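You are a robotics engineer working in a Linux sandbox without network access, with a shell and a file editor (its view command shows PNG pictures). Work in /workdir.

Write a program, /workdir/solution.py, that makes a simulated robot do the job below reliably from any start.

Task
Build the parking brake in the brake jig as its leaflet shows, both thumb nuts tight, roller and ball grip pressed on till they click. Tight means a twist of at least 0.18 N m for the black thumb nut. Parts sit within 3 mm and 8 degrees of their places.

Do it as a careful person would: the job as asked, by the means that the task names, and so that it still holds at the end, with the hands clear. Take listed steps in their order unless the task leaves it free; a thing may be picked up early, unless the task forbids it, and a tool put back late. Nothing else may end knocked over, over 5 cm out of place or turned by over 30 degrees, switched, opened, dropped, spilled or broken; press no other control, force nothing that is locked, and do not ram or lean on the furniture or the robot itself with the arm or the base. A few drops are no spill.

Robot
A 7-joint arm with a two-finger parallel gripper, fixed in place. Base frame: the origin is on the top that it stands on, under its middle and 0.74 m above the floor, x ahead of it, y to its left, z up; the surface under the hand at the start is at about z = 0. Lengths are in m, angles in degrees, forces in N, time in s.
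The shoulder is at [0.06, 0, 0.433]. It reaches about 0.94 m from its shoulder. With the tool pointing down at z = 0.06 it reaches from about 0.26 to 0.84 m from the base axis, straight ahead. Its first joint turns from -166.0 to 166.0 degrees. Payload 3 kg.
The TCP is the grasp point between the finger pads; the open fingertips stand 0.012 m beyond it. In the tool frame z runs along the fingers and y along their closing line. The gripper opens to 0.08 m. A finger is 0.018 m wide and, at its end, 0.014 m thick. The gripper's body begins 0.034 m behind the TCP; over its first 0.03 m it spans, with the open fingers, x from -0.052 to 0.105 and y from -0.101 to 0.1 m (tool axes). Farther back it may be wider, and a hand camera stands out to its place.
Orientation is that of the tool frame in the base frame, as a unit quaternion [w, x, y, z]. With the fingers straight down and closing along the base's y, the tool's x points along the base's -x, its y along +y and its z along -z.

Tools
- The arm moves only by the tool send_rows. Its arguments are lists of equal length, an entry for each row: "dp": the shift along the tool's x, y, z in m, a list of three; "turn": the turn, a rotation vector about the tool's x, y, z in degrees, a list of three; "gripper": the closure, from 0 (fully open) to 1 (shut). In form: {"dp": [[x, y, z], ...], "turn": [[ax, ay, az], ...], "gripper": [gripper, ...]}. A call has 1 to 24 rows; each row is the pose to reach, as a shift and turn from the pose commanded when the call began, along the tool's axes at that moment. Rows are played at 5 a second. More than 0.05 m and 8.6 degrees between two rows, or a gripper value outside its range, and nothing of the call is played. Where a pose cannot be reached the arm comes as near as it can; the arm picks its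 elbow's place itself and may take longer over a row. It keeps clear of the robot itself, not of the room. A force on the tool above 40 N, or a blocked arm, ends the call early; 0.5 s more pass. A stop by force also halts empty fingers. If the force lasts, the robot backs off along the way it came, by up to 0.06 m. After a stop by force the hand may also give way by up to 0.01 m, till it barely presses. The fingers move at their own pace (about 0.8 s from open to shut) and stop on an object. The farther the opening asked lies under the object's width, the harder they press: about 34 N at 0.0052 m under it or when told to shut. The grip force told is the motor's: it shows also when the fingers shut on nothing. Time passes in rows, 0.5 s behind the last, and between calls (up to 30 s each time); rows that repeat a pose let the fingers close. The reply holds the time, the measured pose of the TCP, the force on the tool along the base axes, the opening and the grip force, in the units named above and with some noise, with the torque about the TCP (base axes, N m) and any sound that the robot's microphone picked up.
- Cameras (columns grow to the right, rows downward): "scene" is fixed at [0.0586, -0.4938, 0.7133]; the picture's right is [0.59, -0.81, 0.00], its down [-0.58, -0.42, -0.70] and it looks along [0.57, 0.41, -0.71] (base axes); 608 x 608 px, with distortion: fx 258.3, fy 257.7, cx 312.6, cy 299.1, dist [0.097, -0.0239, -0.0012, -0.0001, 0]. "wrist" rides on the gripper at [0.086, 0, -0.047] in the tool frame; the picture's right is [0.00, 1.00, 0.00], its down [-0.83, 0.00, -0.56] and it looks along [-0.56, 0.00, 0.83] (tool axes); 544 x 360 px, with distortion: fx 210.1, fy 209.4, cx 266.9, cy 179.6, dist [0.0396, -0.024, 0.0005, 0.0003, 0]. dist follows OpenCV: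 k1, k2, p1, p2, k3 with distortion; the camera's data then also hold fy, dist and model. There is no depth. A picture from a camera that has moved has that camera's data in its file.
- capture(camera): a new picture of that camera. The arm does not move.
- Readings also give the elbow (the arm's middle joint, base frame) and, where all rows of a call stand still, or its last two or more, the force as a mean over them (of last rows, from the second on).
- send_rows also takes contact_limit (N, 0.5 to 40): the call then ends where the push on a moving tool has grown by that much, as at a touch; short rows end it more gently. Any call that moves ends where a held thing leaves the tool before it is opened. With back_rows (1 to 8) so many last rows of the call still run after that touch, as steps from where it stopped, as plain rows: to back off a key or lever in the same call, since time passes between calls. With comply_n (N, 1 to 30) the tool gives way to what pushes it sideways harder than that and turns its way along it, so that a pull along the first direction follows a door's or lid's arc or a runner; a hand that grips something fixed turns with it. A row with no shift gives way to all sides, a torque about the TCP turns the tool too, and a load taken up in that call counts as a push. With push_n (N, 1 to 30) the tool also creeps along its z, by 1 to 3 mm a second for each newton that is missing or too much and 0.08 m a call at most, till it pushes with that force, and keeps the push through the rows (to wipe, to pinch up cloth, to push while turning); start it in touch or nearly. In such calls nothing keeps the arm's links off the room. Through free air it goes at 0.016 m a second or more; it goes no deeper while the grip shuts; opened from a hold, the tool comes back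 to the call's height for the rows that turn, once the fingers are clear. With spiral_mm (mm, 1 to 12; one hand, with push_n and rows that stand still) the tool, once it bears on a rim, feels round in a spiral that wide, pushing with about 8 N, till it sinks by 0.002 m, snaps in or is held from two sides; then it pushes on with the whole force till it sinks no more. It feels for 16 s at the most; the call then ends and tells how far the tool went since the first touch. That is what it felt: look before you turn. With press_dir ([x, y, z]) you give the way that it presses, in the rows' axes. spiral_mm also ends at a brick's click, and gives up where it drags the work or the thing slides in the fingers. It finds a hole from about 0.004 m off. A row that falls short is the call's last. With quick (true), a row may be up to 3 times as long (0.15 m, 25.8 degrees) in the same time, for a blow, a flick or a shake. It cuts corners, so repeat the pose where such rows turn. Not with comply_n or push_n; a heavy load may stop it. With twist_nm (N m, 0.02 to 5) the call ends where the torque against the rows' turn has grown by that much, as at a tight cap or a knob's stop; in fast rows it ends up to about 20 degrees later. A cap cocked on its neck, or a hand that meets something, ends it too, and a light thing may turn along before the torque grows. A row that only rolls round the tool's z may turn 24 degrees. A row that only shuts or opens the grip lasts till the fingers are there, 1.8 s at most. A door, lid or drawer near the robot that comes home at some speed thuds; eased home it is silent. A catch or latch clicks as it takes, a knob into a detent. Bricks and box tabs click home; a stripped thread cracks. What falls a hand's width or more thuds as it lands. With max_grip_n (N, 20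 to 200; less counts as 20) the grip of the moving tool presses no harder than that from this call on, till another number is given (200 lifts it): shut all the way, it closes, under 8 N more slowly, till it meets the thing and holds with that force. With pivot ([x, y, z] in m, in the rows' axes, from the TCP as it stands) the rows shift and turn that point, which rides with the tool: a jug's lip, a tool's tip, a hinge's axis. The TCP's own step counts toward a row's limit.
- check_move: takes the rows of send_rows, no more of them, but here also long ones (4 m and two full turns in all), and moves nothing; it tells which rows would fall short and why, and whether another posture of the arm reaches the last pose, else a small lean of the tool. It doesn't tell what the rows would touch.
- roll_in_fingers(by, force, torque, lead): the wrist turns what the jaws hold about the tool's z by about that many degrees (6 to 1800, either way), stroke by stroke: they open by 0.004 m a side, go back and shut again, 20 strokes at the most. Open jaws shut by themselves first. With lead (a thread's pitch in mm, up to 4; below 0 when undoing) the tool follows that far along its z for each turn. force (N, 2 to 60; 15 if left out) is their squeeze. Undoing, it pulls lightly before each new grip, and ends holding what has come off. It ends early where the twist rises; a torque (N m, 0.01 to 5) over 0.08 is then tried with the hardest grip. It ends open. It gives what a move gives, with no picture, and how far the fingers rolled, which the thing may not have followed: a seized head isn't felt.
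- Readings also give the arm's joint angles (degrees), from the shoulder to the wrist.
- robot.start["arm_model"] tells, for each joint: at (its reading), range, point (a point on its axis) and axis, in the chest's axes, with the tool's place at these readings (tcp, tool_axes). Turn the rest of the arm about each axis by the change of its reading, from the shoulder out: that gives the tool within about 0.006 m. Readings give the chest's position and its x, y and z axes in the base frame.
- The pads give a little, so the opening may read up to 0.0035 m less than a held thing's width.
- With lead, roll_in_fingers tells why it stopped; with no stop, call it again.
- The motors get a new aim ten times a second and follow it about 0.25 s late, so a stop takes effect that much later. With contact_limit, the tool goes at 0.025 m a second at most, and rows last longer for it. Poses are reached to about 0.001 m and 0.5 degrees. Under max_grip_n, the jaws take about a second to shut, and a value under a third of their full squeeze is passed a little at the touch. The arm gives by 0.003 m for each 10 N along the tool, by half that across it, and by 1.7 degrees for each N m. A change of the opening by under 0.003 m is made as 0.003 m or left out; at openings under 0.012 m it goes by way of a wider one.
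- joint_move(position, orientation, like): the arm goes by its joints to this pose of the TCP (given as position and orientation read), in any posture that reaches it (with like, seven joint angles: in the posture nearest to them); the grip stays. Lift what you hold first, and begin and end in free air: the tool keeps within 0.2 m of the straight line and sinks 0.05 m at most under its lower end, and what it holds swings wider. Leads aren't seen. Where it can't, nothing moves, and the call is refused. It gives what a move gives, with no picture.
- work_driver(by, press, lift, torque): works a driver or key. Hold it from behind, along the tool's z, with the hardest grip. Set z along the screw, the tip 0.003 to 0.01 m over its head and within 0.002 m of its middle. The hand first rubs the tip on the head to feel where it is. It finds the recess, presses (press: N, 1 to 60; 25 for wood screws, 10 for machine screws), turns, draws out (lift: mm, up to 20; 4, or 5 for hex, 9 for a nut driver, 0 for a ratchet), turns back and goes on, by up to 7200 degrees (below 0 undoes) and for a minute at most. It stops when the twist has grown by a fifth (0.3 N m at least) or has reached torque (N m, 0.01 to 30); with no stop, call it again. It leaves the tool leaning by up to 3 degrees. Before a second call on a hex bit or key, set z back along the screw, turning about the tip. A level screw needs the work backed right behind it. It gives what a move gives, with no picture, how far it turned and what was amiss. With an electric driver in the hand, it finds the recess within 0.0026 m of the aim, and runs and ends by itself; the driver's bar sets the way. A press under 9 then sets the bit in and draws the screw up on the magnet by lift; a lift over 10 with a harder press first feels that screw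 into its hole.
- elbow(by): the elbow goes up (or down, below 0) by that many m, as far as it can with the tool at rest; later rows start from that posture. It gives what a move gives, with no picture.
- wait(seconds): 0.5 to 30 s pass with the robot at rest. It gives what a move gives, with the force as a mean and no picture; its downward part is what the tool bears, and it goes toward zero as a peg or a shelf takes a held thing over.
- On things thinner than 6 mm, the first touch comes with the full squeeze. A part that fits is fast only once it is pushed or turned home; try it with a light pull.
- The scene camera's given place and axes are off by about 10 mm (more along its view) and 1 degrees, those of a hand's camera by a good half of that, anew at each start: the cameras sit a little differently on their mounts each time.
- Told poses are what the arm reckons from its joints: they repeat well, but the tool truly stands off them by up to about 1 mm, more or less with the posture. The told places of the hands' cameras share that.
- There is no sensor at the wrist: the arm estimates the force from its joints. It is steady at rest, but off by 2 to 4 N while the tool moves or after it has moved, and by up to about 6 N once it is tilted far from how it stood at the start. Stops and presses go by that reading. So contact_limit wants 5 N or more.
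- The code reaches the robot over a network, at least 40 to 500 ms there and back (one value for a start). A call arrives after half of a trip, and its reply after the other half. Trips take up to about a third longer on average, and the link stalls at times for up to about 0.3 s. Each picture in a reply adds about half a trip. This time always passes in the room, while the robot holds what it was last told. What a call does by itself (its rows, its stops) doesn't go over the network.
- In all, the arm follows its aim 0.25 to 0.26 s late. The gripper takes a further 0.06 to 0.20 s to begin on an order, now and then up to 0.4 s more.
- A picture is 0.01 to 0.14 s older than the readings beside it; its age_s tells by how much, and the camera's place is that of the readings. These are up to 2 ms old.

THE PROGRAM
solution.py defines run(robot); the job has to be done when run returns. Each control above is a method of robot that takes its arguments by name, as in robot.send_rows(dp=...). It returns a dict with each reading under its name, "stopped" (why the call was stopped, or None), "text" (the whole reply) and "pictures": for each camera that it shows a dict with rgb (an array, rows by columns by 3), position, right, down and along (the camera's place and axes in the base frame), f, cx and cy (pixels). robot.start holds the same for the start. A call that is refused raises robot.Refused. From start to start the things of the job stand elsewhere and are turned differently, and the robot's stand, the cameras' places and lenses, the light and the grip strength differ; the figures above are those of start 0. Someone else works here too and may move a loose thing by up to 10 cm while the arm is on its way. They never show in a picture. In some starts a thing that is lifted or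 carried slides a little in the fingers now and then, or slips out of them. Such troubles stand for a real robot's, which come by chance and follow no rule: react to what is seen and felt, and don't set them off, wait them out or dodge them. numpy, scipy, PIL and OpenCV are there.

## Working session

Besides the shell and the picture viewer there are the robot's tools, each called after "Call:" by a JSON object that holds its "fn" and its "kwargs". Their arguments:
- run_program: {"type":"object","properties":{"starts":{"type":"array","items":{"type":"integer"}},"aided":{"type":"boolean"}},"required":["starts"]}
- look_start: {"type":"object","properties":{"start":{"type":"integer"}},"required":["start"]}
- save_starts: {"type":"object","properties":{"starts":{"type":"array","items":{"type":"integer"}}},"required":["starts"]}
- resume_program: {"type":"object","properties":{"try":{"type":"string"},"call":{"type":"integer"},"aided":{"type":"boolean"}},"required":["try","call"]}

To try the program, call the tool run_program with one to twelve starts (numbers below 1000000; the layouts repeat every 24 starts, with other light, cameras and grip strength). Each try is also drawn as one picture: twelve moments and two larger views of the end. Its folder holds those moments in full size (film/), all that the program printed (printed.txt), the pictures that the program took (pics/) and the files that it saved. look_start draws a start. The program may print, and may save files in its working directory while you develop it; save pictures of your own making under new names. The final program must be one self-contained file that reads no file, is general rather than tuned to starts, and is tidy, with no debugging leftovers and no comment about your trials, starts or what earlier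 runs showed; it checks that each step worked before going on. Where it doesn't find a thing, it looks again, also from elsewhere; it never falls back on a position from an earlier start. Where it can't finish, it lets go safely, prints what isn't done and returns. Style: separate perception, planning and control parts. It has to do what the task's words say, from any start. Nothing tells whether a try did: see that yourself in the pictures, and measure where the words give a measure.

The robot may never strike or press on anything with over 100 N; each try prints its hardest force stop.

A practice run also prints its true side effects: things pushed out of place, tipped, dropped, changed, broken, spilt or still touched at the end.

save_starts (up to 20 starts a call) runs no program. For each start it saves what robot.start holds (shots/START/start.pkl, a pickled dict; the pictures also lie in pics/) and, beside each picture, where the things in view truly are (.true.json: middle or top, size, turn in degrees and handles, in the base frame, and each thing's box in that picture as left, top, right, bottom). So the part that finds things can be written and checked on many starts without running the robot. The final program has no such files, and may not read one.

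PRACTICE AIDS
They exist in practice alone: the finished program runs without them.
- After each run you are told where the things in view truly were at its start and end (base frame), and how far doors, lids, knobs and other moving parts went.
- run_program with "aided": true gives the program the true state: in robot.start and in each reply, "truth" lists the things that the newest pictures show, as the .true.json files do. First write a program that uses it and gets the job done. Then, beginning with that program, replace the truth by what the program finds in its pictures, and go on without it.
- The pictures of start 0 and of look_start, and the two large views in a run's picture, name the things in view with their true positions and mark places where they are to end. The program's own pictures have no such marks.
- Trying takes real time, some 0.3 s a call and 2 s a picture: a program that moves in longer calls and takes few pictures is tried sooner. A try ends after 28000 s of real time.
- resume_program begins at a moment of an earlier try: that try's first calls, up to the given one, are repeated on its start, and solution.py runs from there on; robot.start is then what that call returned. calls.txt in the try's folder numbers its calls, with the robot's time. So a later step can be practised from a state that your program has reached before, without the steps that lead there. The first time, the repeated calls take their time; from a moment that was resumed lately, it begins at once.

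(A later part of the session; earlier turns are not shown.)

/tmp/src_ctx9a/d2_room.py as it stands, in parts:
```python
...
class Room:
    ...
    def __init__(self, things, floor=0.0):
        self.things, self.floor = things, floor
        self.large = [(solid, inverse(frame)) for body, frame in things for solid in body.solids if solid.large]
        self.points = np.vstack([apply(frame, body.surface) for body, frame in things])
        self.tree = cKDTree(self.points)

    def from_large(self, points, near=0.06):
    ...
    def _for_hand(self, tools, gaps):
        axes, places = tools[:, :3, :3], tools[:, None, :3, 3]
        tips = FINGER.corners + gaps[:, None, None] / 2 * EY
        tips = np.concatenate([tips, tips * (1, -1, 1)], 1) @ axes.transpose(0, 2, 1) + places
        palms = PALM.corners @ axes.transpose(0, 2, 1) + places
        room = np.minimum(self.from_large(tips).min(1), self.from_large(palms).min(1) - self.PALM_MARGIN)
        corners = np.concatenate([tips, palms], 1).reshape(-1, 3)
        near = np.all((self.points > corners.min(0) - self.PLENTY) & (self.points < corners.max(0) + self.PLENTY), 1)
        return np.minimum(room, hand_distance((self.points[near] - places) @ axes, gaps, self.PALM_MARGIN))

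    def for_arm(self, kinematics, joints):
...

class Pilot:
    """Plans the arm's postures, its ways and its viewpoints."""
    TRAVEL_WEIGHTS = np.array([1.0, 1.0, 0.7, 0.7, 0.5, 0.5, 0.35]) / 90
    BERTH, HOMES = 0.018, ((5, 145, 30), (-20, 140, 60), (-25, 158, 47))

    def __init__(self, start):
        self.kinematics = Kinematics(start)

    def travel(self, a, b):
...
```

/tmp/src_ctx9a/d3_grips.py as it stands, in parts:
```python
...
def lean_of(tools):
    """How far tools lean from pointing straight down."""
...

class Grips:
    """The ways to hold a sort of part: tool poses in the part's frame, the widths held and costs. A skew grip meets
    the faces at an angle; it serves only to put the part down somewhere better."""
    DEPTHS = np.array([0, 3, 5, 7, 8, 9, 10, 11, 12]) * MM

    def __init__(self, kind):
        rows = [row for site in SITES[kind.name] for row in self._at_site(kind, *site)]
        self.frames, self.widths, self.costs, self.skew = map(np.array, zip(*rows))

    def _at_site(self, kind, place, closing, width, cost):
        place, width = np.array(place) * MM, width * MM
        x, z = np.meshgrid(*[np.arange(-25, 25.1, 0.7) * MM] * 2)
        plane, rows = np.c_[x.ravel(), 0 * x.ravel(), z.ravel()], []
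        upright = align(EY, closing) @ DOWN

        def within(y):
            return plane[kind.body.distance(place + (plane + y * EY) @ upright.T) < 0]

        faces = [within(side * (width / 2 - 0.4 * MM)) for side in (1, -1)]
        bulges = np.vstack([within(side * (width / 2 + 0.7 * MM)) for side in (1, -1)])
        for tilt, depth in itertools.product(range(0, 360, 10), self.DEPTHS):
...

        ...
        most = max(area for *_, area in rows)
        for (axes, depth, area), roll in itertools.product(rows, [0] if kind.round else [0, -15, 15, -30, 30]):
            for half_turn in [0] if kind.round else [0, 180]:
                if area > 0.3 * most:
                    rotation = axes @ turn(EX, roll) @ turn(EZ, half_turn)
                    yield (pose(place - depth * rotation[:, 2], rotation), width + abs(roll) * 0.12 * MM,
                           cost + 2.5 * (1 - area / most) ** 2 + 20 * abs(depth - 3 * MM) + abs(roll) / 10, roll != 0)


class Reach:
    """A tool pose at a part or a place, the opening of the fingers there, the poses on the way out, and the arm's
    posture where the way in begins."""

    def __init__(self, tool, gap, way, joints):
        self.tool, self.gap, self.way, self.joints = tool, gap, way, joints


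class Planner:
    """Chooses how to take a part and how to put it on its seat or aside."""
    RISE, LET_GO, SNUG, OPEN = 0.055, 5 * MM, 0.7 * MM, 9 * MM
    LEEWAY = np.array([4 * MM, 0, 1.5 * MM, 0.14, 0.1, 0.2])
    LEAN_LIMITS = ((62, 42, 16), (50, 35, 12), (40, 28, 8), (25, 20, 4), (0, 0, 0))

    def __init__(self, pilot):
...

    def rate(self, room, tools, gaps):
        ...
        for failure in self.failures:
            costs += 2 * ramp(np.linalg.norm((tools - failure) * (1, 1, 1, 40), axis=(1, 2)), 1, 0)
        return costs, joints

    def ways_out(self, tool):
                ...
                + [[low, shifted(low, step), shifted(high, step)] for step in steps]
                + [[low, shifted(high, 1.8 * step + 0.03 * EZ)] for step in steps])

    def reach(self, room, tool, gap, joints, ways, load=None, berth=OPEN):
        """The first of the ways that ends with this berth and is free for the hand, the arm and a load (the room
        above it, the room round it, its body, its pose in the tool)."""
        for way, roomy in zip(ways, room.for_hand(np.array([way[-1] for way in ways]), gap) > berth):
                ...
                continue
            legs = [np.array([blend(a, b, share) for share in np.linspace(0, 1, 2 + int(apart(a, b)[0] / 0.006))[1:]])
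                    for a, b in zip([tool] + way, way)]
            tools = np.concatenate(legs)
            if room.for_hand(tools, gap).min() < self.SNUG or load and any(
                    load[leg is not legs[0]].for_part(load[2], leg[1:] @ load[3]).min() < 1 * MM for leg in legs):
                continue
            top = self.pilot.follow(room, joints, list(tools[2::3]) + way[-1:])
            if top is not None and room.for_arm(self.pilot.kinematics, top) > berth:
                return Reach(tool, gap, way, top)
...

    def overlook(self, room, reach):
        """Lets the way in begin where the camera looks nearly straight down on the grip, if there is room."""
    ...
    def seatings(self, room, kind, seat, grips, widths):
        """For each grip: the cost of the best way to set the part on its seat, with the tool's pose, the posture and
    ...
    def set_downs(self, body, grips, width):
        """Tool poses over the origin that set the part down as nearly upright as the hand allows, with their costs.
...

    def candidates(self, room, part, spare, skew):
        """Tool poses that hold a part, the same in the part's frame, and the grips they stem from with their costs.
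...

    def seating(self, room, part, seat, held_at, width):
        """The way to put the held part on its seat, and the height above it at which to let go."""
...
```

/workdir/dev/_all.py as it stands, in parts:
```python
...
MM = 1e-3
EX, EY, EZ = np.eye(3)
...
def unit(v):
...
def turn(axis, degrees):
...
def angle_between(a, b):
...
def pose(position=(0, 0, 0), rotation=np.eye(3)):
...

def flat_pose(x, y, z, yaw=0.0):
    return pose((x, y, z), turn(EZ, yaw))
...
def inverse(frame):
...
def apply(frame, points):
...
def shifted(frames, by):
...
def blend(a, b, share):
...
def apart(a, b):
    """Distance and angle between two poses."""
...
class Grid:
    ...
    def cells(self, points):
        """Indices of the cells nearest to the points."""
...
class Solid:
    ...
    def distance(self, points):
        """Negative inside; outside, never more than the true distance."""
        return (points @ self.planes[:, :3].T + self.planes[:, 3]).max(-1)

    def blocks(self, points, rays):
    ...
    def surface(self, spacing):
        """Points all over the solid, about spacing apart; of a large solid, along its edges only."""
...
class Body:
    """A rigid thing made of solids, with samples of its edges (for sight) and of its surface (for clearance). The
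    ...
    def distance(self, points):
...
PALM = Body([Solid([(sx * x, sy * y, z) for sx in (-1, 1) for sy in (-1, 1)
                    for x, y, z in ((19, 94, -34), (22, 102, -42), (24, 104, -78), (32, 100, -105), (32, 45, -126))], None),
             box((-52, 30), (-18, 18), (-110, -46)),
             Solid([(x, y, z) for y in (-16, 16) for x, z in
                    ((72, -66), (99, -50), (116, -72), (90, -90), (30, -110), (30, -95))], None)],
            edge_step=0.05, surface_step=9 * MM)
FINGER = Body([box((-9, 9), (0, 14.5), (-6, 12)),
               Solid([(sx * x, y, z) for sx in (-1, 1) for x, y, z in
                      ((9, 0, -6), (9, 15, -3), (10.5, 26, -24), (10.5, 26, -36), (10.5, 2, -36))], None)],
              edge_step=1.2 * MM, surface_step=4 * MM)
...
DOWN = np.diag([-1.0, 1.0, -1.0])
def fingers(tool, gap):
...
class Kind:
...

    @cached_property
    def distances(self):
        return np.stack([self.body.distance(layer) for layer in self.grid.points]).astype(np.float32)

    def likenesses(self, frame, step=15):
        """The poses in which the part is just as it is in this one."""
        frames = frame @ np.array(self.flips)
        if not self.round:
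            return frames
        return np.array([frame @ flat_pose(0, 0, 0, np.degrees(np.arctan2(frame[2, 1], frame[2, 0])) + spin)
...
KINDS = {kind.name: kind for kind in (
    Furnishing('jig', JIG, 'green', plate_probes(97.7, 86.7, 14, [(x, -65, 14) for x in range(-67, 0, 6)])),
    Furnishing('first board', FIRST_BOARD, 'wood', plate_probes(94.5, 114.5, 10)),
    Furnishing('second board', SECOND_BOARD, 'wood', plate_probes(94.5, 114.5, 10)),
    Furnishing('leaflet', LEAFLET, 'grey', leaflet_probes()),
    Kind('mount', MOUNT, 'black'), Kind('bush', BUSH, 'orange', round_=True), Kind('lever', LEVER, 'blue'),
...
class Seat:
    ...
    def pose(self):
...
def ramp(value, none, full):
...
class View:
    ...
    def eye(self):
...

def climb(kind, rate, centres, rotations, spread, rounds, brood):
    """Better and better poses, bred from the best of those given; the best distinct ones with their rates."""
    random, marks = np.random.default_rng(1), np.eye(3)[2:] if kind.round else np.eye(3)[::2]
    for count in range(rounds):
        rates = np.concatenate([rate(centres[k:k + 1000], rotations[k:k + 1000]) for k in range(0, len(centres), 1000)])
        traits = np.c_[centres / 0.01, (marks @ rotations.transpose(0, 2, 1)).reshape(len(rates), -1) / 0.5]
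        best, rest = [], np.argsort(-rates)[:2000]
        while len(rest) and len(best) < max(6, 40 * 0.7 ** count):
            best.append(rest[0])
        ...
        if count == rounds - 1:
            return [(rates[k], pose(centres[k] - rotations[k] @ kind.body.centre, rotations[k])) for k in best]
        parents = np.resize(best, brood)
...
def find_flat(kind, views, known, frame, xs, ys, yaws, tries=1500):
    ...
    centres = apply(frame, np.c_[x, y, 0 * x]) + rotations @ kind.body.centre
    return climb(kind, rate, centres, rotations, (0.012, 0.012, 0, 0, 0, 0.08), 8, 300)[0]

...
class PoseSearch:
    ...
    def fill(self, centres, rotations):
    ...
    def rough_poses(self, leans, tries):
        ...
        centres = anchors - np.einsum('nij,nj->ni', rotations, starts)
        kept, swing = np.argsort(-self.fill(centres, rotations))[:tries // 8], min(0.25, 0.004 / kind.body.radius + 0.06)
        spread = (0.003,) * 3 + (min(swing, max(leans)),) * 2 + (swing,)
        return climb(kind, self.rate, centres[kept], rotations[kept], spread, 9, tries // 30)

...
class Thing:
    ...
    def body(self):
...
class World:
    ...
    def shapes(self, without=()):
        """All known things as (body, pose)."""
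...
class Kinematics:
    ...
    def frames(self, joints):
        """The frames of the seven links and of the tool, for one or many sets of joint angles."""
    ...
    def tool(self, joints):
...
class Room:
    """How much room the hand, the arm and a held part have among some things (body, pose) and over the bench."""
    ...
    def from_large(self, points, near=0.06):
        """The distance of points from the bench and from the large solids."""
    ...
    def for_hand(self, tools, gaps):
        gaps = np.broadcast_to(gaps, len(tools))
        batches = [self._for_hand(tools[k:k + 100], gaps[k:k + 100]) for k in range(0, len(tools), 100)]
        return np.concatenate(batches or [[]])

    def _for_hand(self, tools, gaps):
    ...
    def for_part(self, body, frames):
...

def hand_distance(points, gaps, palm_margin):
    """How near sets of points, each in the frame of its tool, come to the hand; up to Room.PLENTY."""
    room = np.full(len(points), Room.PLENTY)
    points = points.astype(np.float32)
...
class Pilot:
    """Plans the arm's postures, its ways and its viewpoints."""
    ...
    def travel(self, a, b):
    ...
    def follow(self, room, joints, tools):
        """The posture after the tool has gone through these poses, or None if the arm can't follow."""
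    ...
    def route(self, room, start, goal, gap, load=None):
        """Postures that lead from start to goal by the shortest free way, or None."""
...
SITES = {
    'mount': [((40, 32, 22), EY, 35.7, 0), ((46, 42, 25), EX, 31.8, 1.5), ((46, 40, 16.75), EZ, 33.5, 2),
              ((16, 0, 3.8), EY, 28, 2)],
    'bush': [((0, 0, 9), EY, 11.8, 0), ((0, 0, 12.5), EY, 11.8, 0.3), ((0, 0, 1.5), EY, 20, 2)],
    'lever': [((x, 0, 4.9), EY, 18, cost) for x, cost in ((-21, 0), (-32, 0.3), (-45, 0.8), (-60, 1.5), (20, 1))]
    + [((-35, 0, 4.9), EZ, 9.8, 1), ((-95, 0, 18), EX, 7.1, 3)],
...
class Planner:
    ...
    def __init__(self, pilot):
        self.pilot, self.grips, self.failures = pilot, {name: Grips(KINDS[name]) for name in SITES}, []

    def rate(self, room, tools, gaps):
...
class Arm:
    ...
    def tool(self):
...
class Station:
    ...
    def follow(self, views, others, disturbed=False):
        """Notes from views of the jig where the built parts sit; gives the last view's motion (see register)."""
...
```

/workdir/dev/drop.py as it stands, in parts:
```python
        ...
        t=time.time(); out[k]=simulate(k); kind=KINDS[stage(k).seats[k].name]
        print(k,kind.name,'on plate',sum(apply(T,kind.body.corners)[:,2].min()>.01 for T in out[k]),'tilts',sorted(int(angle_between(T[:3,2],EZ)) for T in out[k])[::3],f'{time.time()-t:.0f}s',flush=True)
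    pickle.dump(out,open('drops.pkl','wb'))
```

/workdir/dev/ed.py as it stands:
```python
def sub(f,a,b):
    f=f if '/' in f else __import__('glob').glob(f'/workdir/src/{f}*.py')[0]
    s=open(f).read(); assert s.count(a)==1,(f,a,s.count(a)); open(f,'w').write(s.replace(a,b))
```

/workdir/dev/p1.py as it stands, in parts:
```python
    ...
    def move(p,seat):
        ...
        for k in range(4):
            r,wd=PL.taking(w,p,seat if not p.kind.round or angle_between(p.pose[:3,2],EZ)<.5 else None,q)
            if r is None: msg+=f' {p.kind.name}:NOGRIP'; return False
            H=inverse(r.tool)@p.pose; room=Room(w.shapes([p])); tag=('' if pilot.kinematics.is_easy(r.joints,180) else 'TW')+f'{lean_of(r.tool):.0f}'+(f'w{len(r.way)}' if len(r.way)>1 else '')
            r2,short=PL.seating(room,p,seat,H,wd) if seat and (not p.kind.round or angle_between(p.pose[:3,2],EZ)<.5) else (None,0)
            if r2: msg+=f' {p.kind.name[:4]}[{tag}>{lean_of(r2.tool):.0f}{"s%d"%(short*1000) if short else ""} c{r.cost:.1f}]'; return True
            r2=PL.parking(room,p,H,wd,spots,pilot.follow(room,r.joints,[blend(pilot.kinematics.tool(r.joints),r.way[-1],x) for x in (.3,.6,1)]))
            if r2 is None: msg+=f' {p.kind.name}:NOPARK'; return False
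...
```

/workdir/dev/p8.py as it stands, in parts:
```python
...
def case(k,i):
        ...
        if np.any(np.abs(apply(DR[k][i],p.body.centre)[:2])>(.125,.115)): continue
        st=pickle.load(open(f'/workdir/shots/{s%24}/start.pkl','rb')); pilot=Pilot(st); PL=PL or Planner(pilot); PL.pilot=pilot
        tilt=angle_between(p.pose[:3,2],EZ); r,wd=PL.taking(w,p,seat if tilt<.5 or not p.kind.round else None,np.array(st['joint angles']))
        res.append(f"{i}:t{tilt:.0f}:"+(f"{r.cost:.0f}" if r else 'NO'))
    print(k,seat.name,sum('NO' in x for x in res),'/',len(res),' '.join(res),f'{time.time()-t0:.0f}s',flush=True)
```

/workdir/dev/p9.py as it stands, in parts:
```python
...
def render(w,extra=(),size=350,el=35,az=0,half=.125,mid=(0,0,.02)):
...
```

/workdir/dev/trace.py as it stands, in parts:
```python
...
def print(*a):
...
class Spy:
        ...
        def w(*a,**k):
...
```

View /workdir/dev/v/a.png

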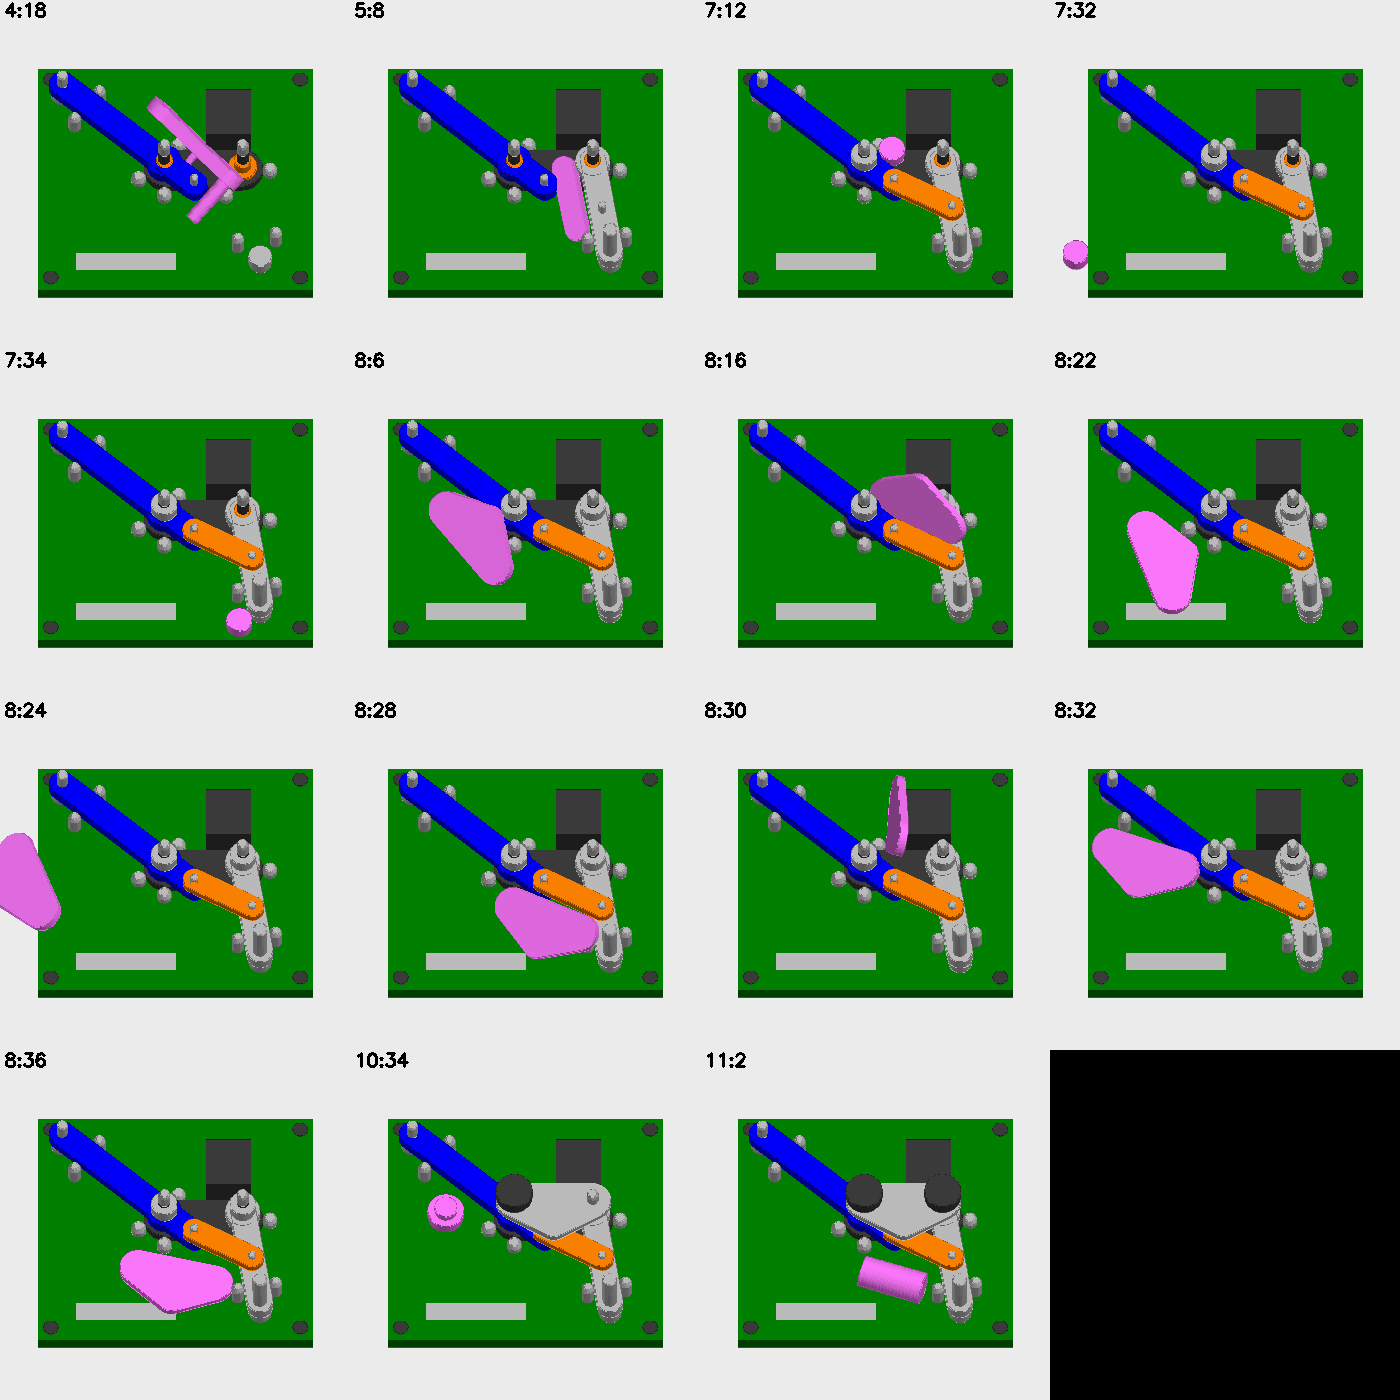

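```bash
cd /workdir/dev; python3 - <<'E'
from ed import sub
# climb: general
sub('c2','''def climb(kind, rate, centres, rotations, spread, rounds, brood):
    """Better and better poses, bred from the best of those given; the best distinct ones with their rates."""
    random, marks = np.random.default_rng(1), np.eye(3)[2:] if kind.round else np.eye(3)[::2]
    for count in range(rounds):
        rates = np.concatenate([rate(centres[k:k + 1000], rotations[k:k + 1000]) for k in range(0, len(centres), 1000)])
''','''def in_batches(function, *arrays, size=300):
    return np.concatenate([function(*(array[k:k + size] for array in arrays)) for k in range(0, len(arrays[0]), size)] or [[]])


def climb(rate, centres, rotations, spread, rounds, brood, origin=np.zeros(3), is_round=False, kept=6):
    """Better and better poses, bred from the best of those given; the best distinct ones with their rates. origin is
    where the poses' origin lies from the centres."""
    random, marks = np.random.default_rng(1), np.eye(3)[2:] if is_round else np.eye(3)[::2]
    for count in range(rounds):
        rates = in_batches(rate, centres, rotations)
''')
sub('c2','len(best) < max(6, 40','len(best) < max(kept, 40')
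sub('c2','pose(centres[k] - rotations[k] @ kind.body.centre, rotations[k])','pose(centres[k] + rotations[k] @ origin, rotations[k])')
sub('c2','return climb(kind, rate, centres, rotations, (0.012, 0.012, 0, 0, 0, 0.08), 8, 300)[0]','return climb(rate, centres, rotations, (0.012, 0.012, 0, 0, 0, 0.08), 8, 300, -kind.body.centre)[0]')
sub('c2','return climb(kind, self.rate, centres[kept], rotations[kept], spread, 9, tries // 30)','return climb(self.rate, centres[kept], rotations[kept], spread, 9, tries // 30, -kind.body.centre, kind.round)')
sub('c2','np.argsort(-self.fill(centres, rotations))[:tries // 8], min(0.25, 0.004 / kind.body.radius + 0.06)\n','np.argsort(-in_batches(self.fill, centres, rotations))[:tries // 8]\n        swing = min(0.25, 0.004 / kind.body.radius + 0.06)\n')
sub('c2','kept, swing = np.argsort','kept = np.argsort')
sub('a_','''def flat_pose(''','''def poses(positions, rotations):
    result = np.tile(np.eye(4), (len(positions), 1, 1))
    result[:, :3, :3], result[:, :3, 3] = rotations, positions
    return result


def flat_pose(''')
sub('b1','''    def likenesses(self''','''    @cached_property
    def faces(self):
        """Points all over the skin, and the ways that they face."""
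        skin = np.abs(self.distances) < 0.5 * MM
        normals = unit(np.stack(np.gradient(self.distances), -1)[skin])
        points = self.grid.points[skin] - self.distances[skin][:, None] * normals
        return np.random.default_rng(0).permutation(np.stack([points, normals], 1))[:1500].swapaxes(0, 1)

    def likenesses(self''')
sub('d2','''        gaps = np.broadcast_to(gaps, len(tools))
        batches = [self._for_hand(tools[k:k + 100], gaps[k:k + 100]) for k in range(0, len(tools), 100)]
        return np.concatenate(batches or [[]])
''','''        return in_batches(self._for_hand, tools, np.broadcast_to(gaps, len(tools)), size=100)
''')
sub('d2','''

def hand_distance''','''
    def for_load(self, kind, frames):
        """The room round a part that is drawn out of its place, up to a few mm; below 0 where it would catch."""
        axes, places = frames[:, :3, :3], frames[:, None, :3, 3]
        skins = kind.body.surface[::1 + len(kind.body.surface) // 150] @ axes.transpose(0, 2, 1) + places
        near = np.all((self.points > skins.min((0, 1)) - 5 * MM) & (self.points < skins.max((0, 1)) + 5 * MM), 1)
        depths = kind.distances[kind.grid.cells((self.points[near] - places) @ axes)]
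        return np.minimum(self.from_large(skins).min(1), depths.min(1, initial=4 * MM))


def hand_distance''')
sub('d3','''    """The ways to hold a sort of part: tool poses in the part's frame, the widths held and costs. A skew grip meets
    the faces at an angle; it serves only to put the part down somewhere better."""''','''    """The proper ways to hold a sort of part: tool poses in the part's frame, the widths held and costs."""''')
sub('d3','self.frames, self.widths, self.costs, self.skew = map','self.frames, self.widths, self.costs = map')
sub('d3','''        for (axes, depth, area), roll in itertools.product(rows, [0] if kind.round else [0, -15, 15, -30, 30]):
            for half_turn in [0] if kind.round else [0, 180]:
                if area > 0.3 * most:
                    rotation = axes @ turn(EX, roll) @ turn(EZ, half_turn)
                    yield (pose(place - depth * rotation[:, 2], rotation), width + abs(roll) * 0.12 * MM,
                           cost + 2.5 * (1 - area / most) ** 2 + 20 * abs(depth - 3 * MM) + abs(roll) / 10, roll != 0)
''','''        for (axes, depth, area), half_turn in itertools.product(rows, [0] if kind.round else [0, 180]):
            if area > 0.3 * most:
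                yield (pose(place - depth * axes[:, 2], axes @ turn(EZ, half_turn)), width,
                       cost + 2.5 * (1 - area / most) ** 2 + 20 * abs(depth - 3 * MM))


def pinched(part, tools):
    """How the pads would meet a part from any tool poses: those poses centred on it, the widths held, and costs that
    are infinite unless both pads bear on faces that nearly oppose each other."""
    points, normals = apply(part.pose, part.kind.faces[0]), part.kind.faces[1] @ part.pose[:3, :3].T
    x, y, z = np.moveaxis((points - tools[:, None, :3, 3]).astype(np.float32) @ tools[:, :3, :3].astype(np.float32), 2, 0)
    facing, inset, sides = tools[:, :3, 1] @ normals.T, np.minimum(9 * MM - np.abs(x), 12 * MM - z), []
    for side in (1, -1):
        first = np.where(inset > -1 * MM, side * y, -0.1).max(1)
        bearing = (inset > 1.5 * MM) & (z > -6 * MM) & (side * facing > 0.88) & (side * y > first[:, None] - 2 * MM)
        count = np.maximum(bearing.sum(1), 1e-3)
        sides.append([first, count] + [np.sum(bearing * value, 1) / count for value in (x + 1j * z, side * facing)])
    firsts, counts, places, squareness = map(np.array, zip(*sides))
    widths, slant = firsts.sum(0), np.abs(places[0] - places[1]) / (firsts.sum(0) + 8 * MM)
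    lever = np.linalg.norm(np.cross(part.centre - tools[:, :3, 3], tools[:, :3, 1]), axis=1)
    costs = 4 / np.sqrt(counts.min(0)) + 12 * (2 - squareness.sum(0)) + 30 * slant ** 2 + 70 * lever
    return (shifted(tools, (firsts[0] - firsts[1])[:, None] / 2 * tools[:, :3, 1]), widths,
            np.where((counts.min(0) > 1) & (slant < 0.33) & (widths < 0.074), costs, np.inf))
''')
sub('d3','''    """A tool pose at a part or a place, the opening of the fingers there, the poses on the way out, and the arm's
    posture where the way in begins."""

    def __init__(self, tool, gap, way, joints):
        self.tool, self.gap, self.way, self.joints = tool, gap, way, joints
''','''    """A tool pose at a part or a place, the opening of the fingers there, the poses on the way from there into the
    open, and the arm's posture in the open."""

    def __init__(self, tool, gap, way, joints):
        self.tool, self.gap, self.way, self.joints = tool, gap, way, joints


class Taking:
    """A plan to take a part: the reach with open fingers, the way out with the part, the width held, and whether the
    grip is a mere pinch that serves to put the part down somewhere better."""

    def __init__(self, reach, way_out, width, pinch):
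        self.reach, self.way_out, self.width, self.pinch = reach, way_out, width, pinch
''')
sub('d3','''    LEEWAY = np.array([4 * MM, 0, 1.5 * MM, 0.14, 0.1, 0.2])
''','')
sub('d3','''                + [[low, shifted(high, 1.8 * step + 0.03 * EZ)] for step in steps])
''','''                + [[low, shifted(high, 1.8 * step + 0.03 * EZ)] for step in steps]
                + [[shifted(tool, share * step + 1 * MM * EZ), shifted(high, share * step)]
                   for share in (0.25, 0.7) for step in steps])
''')
sub('d3','''and is free for the hand, the arm and a load (the room
        above it, the room round it, its body, its pose in the tool)."""''','''and is free for the hand, the arm and a load (its kind
        and its pose in the tool)."""''')
sub('d3','''            legs = [np.array([blend(a, b, share) for share in np.linspace(0, 1, 2 + int(apart(a, b)[0] / 0.006))[1:]])
                    for a, b in zip([tool] + way, way)]
            tools = np.concatenate(legs)
            if room.for_hand(tools, gap).min() < self.SNUG or load and any(
                    load[leg is not legs[0]].for_part(load[2], leg[1:] @ load[3]).min() < 1 * MM for leg in legs):
                continue
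            top = self.pilot.follow(room, joints, list(tools[2::3]) + way[-1:])
''','''            tools = np.array([tool] + [shifted(a, share * (b - a)[:3, 3]) for a, b in zip([tool] + way, way)
                                       for share in np.linspace(0, 1, 2 + int(apart(a, b)[0] / 0.005))[1:]])
            if room.for_hand(tools[1:], gap).min() < self.SNUG:
                continue
            free = room.for_load(load[0], tools @ load[1]) if load else np.ones(1)
            if free.min() < min(free[0], 0) - 1.2 * MM or free[-1] < 2 * MM:
                continue
            top = self.pilot.follow(room, joints, list(tools[4::4]) + way[-1:])
''')
s=open('/workdir/src/d3_grips.py').read(); i=s.index('    def candidates('); j=s.index('    def seating(')
s=s[:i]+'''    def proper_grips(self, world, room, part, seat, spare):
        """Tool poses that hold a part properly, the widths held, the postures, and the costs till it is on its seat."""
        grips = self.grips[part.name]
        tools = part.kind.likenesses(part.pose)[:, None] @ grips.frames
        wanted = (lean_of(tools) < 62) & (np.abs(tools[..., 2, 1]) < 0.45) & (tools[..., 2, 3] > 0.008)
        index, tools = np.nonzero(wanted)[1], tools[wanted]
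        costs, postures = self.rate(room, tools, np.minimum(grips.widths[index] + spare, 0.08))
        index, tools, postures, costs = (array[costs < np.inf] for array in (index, tools, postures, costs))
        if len(index):
            used, same = np.unique(index, return_inverse=True)
            onward = 6 + self.set_downs(part.body, grips.frames[used], grips.widths[used].max())[0]
            if seat:
                direct = self.seatings(Room(world.shapes([part])), part.kind, seat, grips.frames[used], grips.widths[used])
                onward = np.minimum(onward, [cost for cost, *_ in direct])
            costs += grips.costs[index] + onward[same]
        return tools, grips.widths[index], postures, costs

    def pinches(self, room, part, spare):
        """The same for mere pinches, which are bred from random ones."""
        def rate(centres, rotations):
            tools, widths, costs = pinched(part, poses(centres, rotations))
            sound = (costs < np.inf) & (lean_of(tools) < 65)
            tools, gaps, rates = tools[sound], widths[sound] + spare, np.full(len(centres), -np.inf)
            lack = np.maximum(self.SNUG - room.for_hand(tools, gaps), 0)
            here = 25 + 2 * lack / MM
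            here[lack == 0] = np.minimum(self.rate(room, tools[lack == 0], gaps[lack == 0])[0], 25)
            rates[sound] = -costs[sound] - here
            return rates

        random, tries = np.random.default_rng(len(self.failures)), 15000
        leans, spins = random.normal(size=(tries, 3)) * (0.45, 0.45, 0), np.outer(random.uniform(0, 2 * np.pi, tries), EZ)
        rotations = (Rotation.from_rotvec(leans) * Rotation.from_rotvec(spins)).as_matrix() @ DOWN
        on_pad = random.uniform((-7, 0, 3), (7, 0, 10.5), (tries, 3)) * MM
        centres = apply(part.pose, random.choice(part.kind.faces[0], tries)) - np.einsum('nij,nj->ni', rotations, on_pad)
        found = climb(rate, centres, rotations, (3 * MM,) * 3 + (0.15,) * 3, 8, 1500, kept=30)
        tools, widths, costs = pinched(part, np.array([tool for _, tool in found]))
        here, postures = self.rate(room, tools, widths + spare)
        return tools, widths, postures, costs + here + self.set_downs(part.body, inverse(part.pose) @ tools, widths.max())[0] / 3

    def taking(self, world, part, seat, joints):
        """The best way to take a part, for its seat if it can go straight there; or None."""
        room, others = Room(world.shapes()), Room(world.shapes([part]))
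        for spare, pinch in ((9 * MM, False), (5 * MM, False), (6 * MM, True), (3 * MM, True)):
            tools, widths, postures, costs = (self.pinches(room, part, spare) if pinch else
                                              self.proper_grips(world, room, part, seat, spare))
            costs = costs + 0.2 * self.pilot.travel(postures, joints)
            for _ in range(15):
                if not np.any(costs < np.inf):
                    break
                k = costs.argmin()
                ways, gap = self.ways_out(tools[k]), min(widths[k] + spare, 0.08)
                reach = self.reach(room, tools[k], gap, postures[k], ways)
                out = reach and self.reach(others, tools[k], widths[k], postures[k], ways,
                                           (part.kind, inverse(tools[k]) @ part.pose))
                if out and self.pilot.route(room, joints, self.overlook(room, reach).joints, gap):
                    reach.cost = costs[k]
                    return Taking(reach, out.way, widths[k], pinch)
                costs += 6 * likeness_of(tools, tools[k])
                costs[k] = np.inf
        return None

'''+s[j:]
open('/workdir/src/d3_grips.py','w').write(s)
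sub('d3','''costs += 2 * ramp(np.linalg.norm((tools - failure) * (1, 1, 1, 40), axis=(1, 2)), 1, 0)''','''costs += 2 * likeness_of(tools, failure)''')
sub('d3','''class Grips:''','''def likeness_of(tools, tool):
    """From 0 to 1: how nearly the tool poses are that one."""
    return ramp(np.linalg.norm((tools - tool) * (1, 1, 1, 40), axis=(1, 2)), 1, 0)


class Grips:''')
sub('dev/../p8.py' and '/workdir/dev/p8.py','''r,wd=PL.taking(w,p,seat if tilt<.5 or not p.kind.round else None,np.array(st['joint angles']))
        res.append(f"{i}:t{tilt:.0f}:"+(f"{r.cost:.0f}" if r else 'NO'))''','''t1=time.time(); r=PL.taking(w,p,seat if tilt<.5 or not p.kind.round else None,np.array(st['joint angles']))
        res.append(f"{i}:t{tilt:.0f}:"+(f"{'P'*r.pinch}{r.reach.cost:.0f}{'w'*(len(r.way_out)-1)}" if r else 'NO')+(f'({time.time()-t1:.0f}s)' if time.time()-t1>8 else ''))''')
E
cat > p10.py <<'E'
from p9 import *
ims=[]; PL=None
for a in sys.argv[1:]:
    k,i=map(int,a.split(':')); s,w,seat,p=case(k,i); st=pickle.load(open(f'/workdir/shots/{s%24}/start.pkl','rb')); pilot=Pilot(st); PL=PL or Planner(pilot); PL.pilot=pilot
    t=time.time(); r=PL.taking(w,p,None,np.array(st['joint angles'])); msg=f"{a} "+(f"{'P'*r.pinch} c{r.reach.cost:.0f} l{lean_of(r.reach.tool):.0f} w{r.width*1000:.0f}+{(r.reach.gap-r.width)*1000:.0f} in{len(r.reach.way)} out{len(r.way_out)}" if r else 'NO')+f' {time.time()-t:.0f}s'; print(msg,flush=True)
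    TIP=Body(FINGER.solids[:1]); im=render(w,[(TIP,T) for _,T in fingers(r.reach.tool,r.reach.gap)] if r else (),el=15,half=.075,mid=apply(inverse(w.jig.pose),p.centre)); cv2.putText(im,msg,(4,16),0,.5,(0,0,0),1); ims.append(im)
while len(ims)%4: ims.append(ims[0]*0)
cv2.imwrite('v/a.png',np.vstack([np.hstack(ims[i:i+4]) for i in range(0,len(ims),4)])[...,::-1])
E
OMP_NUM_THREADS=1 timeout 560 python3 p10.py 4:18 5:8 7:12 7:32 7:34 8:6 8:16 8:22 8:24 8:28 8:30 8:32 8:36 10:34 11:2
```

```text
4:18 P c11 l7 w11+6 in1 out1 12s
5:8 NO 48s
7:12 P c5 l20 w19+6 in1 out2 58s
7:32 P c4 l28 w18+6 in1 out1 24s
7:34 P c9 l62 w19+6 in2 out2 37s
8:6 NO 20s
8:16 P c8 l22 w8+6 in2 out1 24s
8:22 P c5 l1 w42+6 in1 out1 17s
8:24 P c9 l19 w28+6 in1 out1 10s
8:28 P c8 l6 w58+6 in1 out1 12s
8:30 P c8 l6 w8+6 in1 out1 25s
8:32 P c6 l5 w60+6 in1 out1 15s
8:36 P c5 l6 w58+6 in1 out1 17s
10:34 P c9 l3 w26+6 in1 out1 40s
11:2 P c16 l18 w24+6 in2 out1 45s
```

View /workdir/dev/v/a.png

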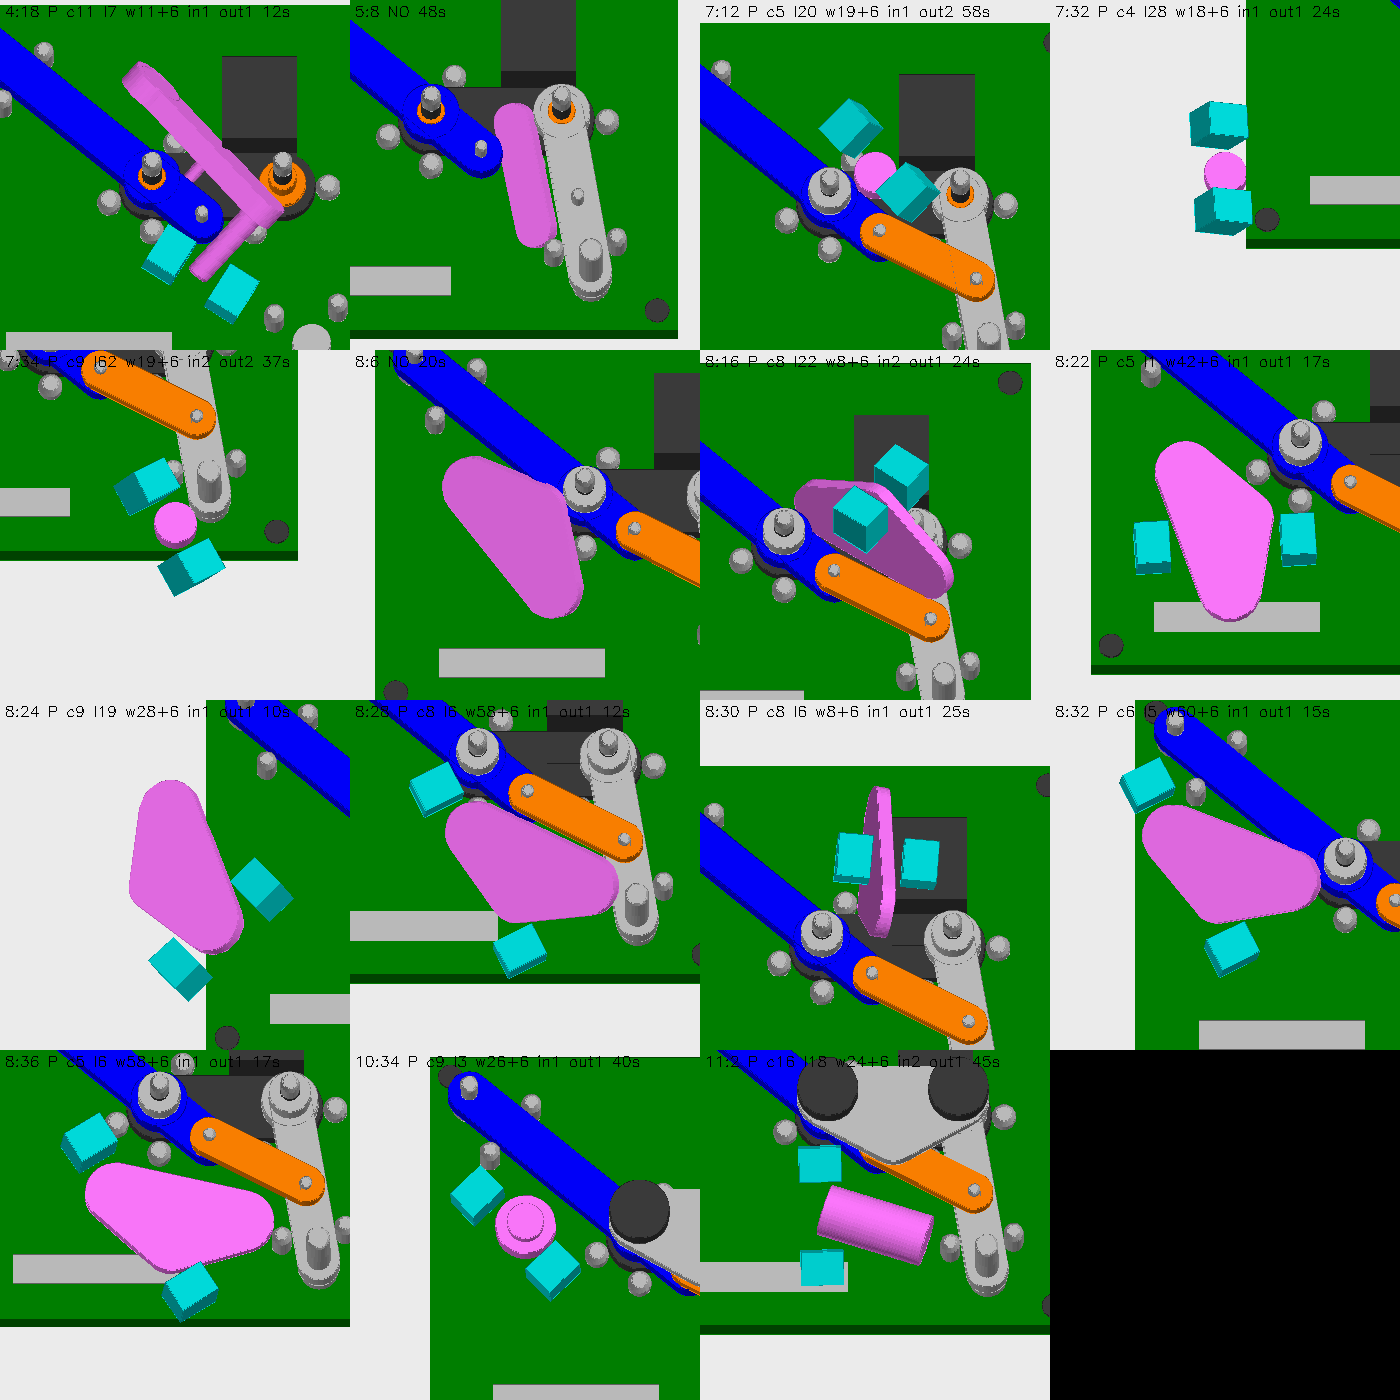

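```bash
cd /workdir/dev; python3 - <<'E'
from ed import sub
sub('d3','''random, tries = np.random.default_rng(len(self.failures)), 15000''','''random, tries = self.random, 15000''')
sub('d3','''        self.pilot, self.grips, self.failures = pilot, {name: Grips(KINDS[name]) for name in SITES}, []
''','''        self.pilot, self.grips = pilot, {name: Grips(KINDS[name]) for name in SITES}
        self.failures, self.random = [], np.random.default_rng(1)
''')
s=open('p1.py').read()
s=s.replace("r,wd=PL.taking(w,p,seat if not p.kind.round or angle_between(p.pose[:3,2],EZ)<.5 else None,q)\n            if r is None: msg+=f' {p.kind.name}:NOGRIP'; return False","tk=PL.taking(w,p,seat if not p.kind.round or angle_between(p.pose[:3,2],EZ)<.5 else None,q)\n            if tk is None: msg+=f' {p.kind.name}:NOGRIP'; return False\n            r,wd=tk.reach,tk.width")
s=s.replace("tag=('' if","tag='P'*tk.pinch+('' if").replace("if seat and (not p.kind.round","if seat and not tk.pinch and (not p.kind.round")
s=s.replace("pilot.follow(room,r.joints,[blend(pilot.kinematics.tool(r.joints),r.way[-1],x) for x in (.3,.6,1)])","pilot.follow(room,r.joints,[blend(pilot.kinematics.tool(r.joints),tk.way_out[-1],x) for x in (.3,.6,1)])")
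open('p1.py','w').write(s)
E
export OMP_NUM_THREADS=1; (timeout 500 python3 p1.py 39 > o1.txt 2>&1 &);  python3 -m cProfile -s tottime p10.py 7:12 8:6 | head -24; sleep 60; cat o1.txt
```

```text
7:12 P c5 l20 w19+6 in1 out1 57s
8:6 P c12 l15 w62+3 in1 out1 19s
         5489259 function calls (5473444 primitive calls) in 83.537 seconds

   Ordered by: internal time

   ncalls  tottime  percall  cumtime  percall filename:lineno(function)
   241889   27.707    0.000   27.707    0.000 {method 'reduce' of 'numpy.ufunc' objects}
      740   19.820    0.027   65.376    0.088 _all.py:1241(hand_distance)
    39225   13.176    0.000   38.233    0.001 _all.py:138(distance)
    13771    8.122    0.001    8.122    0.001 {method 'nonzero' of 'numpy.ndarray' objects}
      740    3.569    0.005   72.385    0.098 _all.py:1215(_for_hand)
     3700    3.106    0.001    3.106    0.001 {method 'at' of 'numpy.ufunc' objects}
      258    2.629    0.010    3.005    0.012 _all.py:1432(pinched)
    48842    0.571    0.000    0.571    0.000 {method 'astype' of 'numpy.ndarray' objects}
    40274    0.422    0.000    1.018    0.000 _all.py:1418(on_pad)
    74114    0.404    0.000    0.855    0.000 _all.py:36(turn)
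   146173    0.303    0.000    0.533    0.000 _linalg.py:2623(norm)
        2    0.283    0.141    4.409    2.204 p9.py:2(render)
    33957    0.209    0.000    0.212    0.000 _all.py:80(apply)
    93698    0.207    0.000    0.578    0.000 _all.py:31(unit)
    19588    0.156    0.000    0.218    0.000 _index_tricks_impl.py:344(__getitem__)
      120    0.134    0.001    0.134    0.001 {method 'argsort' of 'numpy.ndarray' objects}
    20901    0.133    0.000    2.105    0.000 _all.py:1406(_at_site)
39(15): ball(24>P25 t75) bush(0>P0 t0) roll(21>P62 t8) thum(0>P0 t0) | moun[0>0 c0.9] bush[0>0 c0.3] bush(24>P10 t0) bush[0>0 c0.4] leve[0>0 c0.3] shoe[0>0 c3.1] link(P33w2>P0 t33) link[0>0 c1.7] coll(50w2>P40 t10) coll[0>0 c0.4] coll[20>20 c3.4] cove(P16>P0 t18) cove[0>0 c1.0] thum[0>0 c0.1] thum[0w3>0 c0.5] roll[0>0 c1.2] ball(52w2>P28 t2) ball[0>0 c0.3] t83
```

```bash
cd /workdir/dev; python3 - <<'E'
from ed import sub
sub('a_','''        return (points @ self.planes[:, :3].T + self.planes[:, 3]).max(-1)
''','''        flat = np.reshape(points, (-1, 3))
        return (self.planes[:, :3] @ flat.T + self.planes[:, 3:]).max(0).reshape(np.shape(points)[:-1])
''')
sub('d2','''        self.points = np.vstack([apply(frame, body.surface) for body, frame in things])
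        self.tree''','''        points = np.vstack([apply(frame, body.surface) for body, frame in things])
        self.points = points[points[:, 2] > 0.5 * MM]
        self.tree''')
sub('d2','''        return np.minimum(room, hand_distance((self.points[near] - places) @ axes, gaps, self.PALM_MARGIN))
''','''        local = (axes.transpose(0, 2, 1) @ self.points[near].T - (places @ axes).transpose(0, 2, 1)).astype(np.float32)
        return np.minimum(room, hand_distance(*local.swapaxes(0, 1), gaps, self.PALM_MARGIN))
''')
s=open('/workdir/src/d2_room.py').read(); i=s.index('def hand_distance'); j=s.index('class Pilot')
s=s[:i]+'''def hand_distance(x, y, z, gaps, palm_margin):
    """How near sets of points, each in the frame of its tool, come to the hand; up to Room.PLENTY."""
    room, y = np.full(len(x), Room.PLENTY), np.abs(y)
    for body, ys, margin in ((FINGER, y - gaps[:, None].astype(np.float32) / 2, 0), (PALM, y, palm_margin)):
        for solid in body.solids:
            boxed = np.zeros(x.shape, np.float32)
            for values, low, high in zip((x, ys, z), solid.corners.min(0).tolist(), solid.corners.max(0).tolist()):
                np.maximum(boxed, np.abs(values - (low + high) / 2) - (high - low) / 2, out=boxed)
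            rows, columns = np.nonzero(boxed < np.maximum(room + margin, 1 * MM)[:, None])
            points = np.c_[x[rows, columns], ys[rows, columns], z[rows, columns]]
            np.minimum.at(room, rows, solid.distance(points) - margin)
    return room


'''+s[j:]
open('/workdir/src/d2_room.py','w').write(s)
E
export OMP_NUM_THREADS=1;  python3 -m cProfile -s tottime p10.py 7:12 8:6 | head -16
```

```text
7:12 P c5 l20 w19+6 in1 out1 18s
8:6 P c12 l15 w62+3 in1 out1 11s
         5939219 function calls (5923404 primitive calls) in 37.772 seconds

   Ordered by: internal time

   ncalls  tottime  percall  cumtime  percall filename:lineno(function)
      740    8.240    0.011   19.538    0.026 _all.py:1244(hand_distance)
    13771    7.635    0.001    7.635    0.001 {method 'nonzero' of 'numpy.ndarray' objects}
    39225    4.239    0.000    5.315    0.000 _all.py:138(distance)
   241889    3.877    0.000    3.877    0.000 {method 'reduce' of 'numpy.ufunc' objects}
      258    3.084    0.012    3.540    0.014 _all.py:1434(pinched)
      740    2.138    0.003   25.482    0.034 _all.py:1217(_for_hand)
     3700    1.500    0.000    1.500    0.000 {method 'at' of 'numpy.ufunc' objects}
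    23288    0.647    0.000    0.769    0.000 _index_tricks_impl.py:344(__getitem__)
    49582    0.629    0.000    0.629    0.000 {method 'astype' of 'numpy.ndarray' objects}
```

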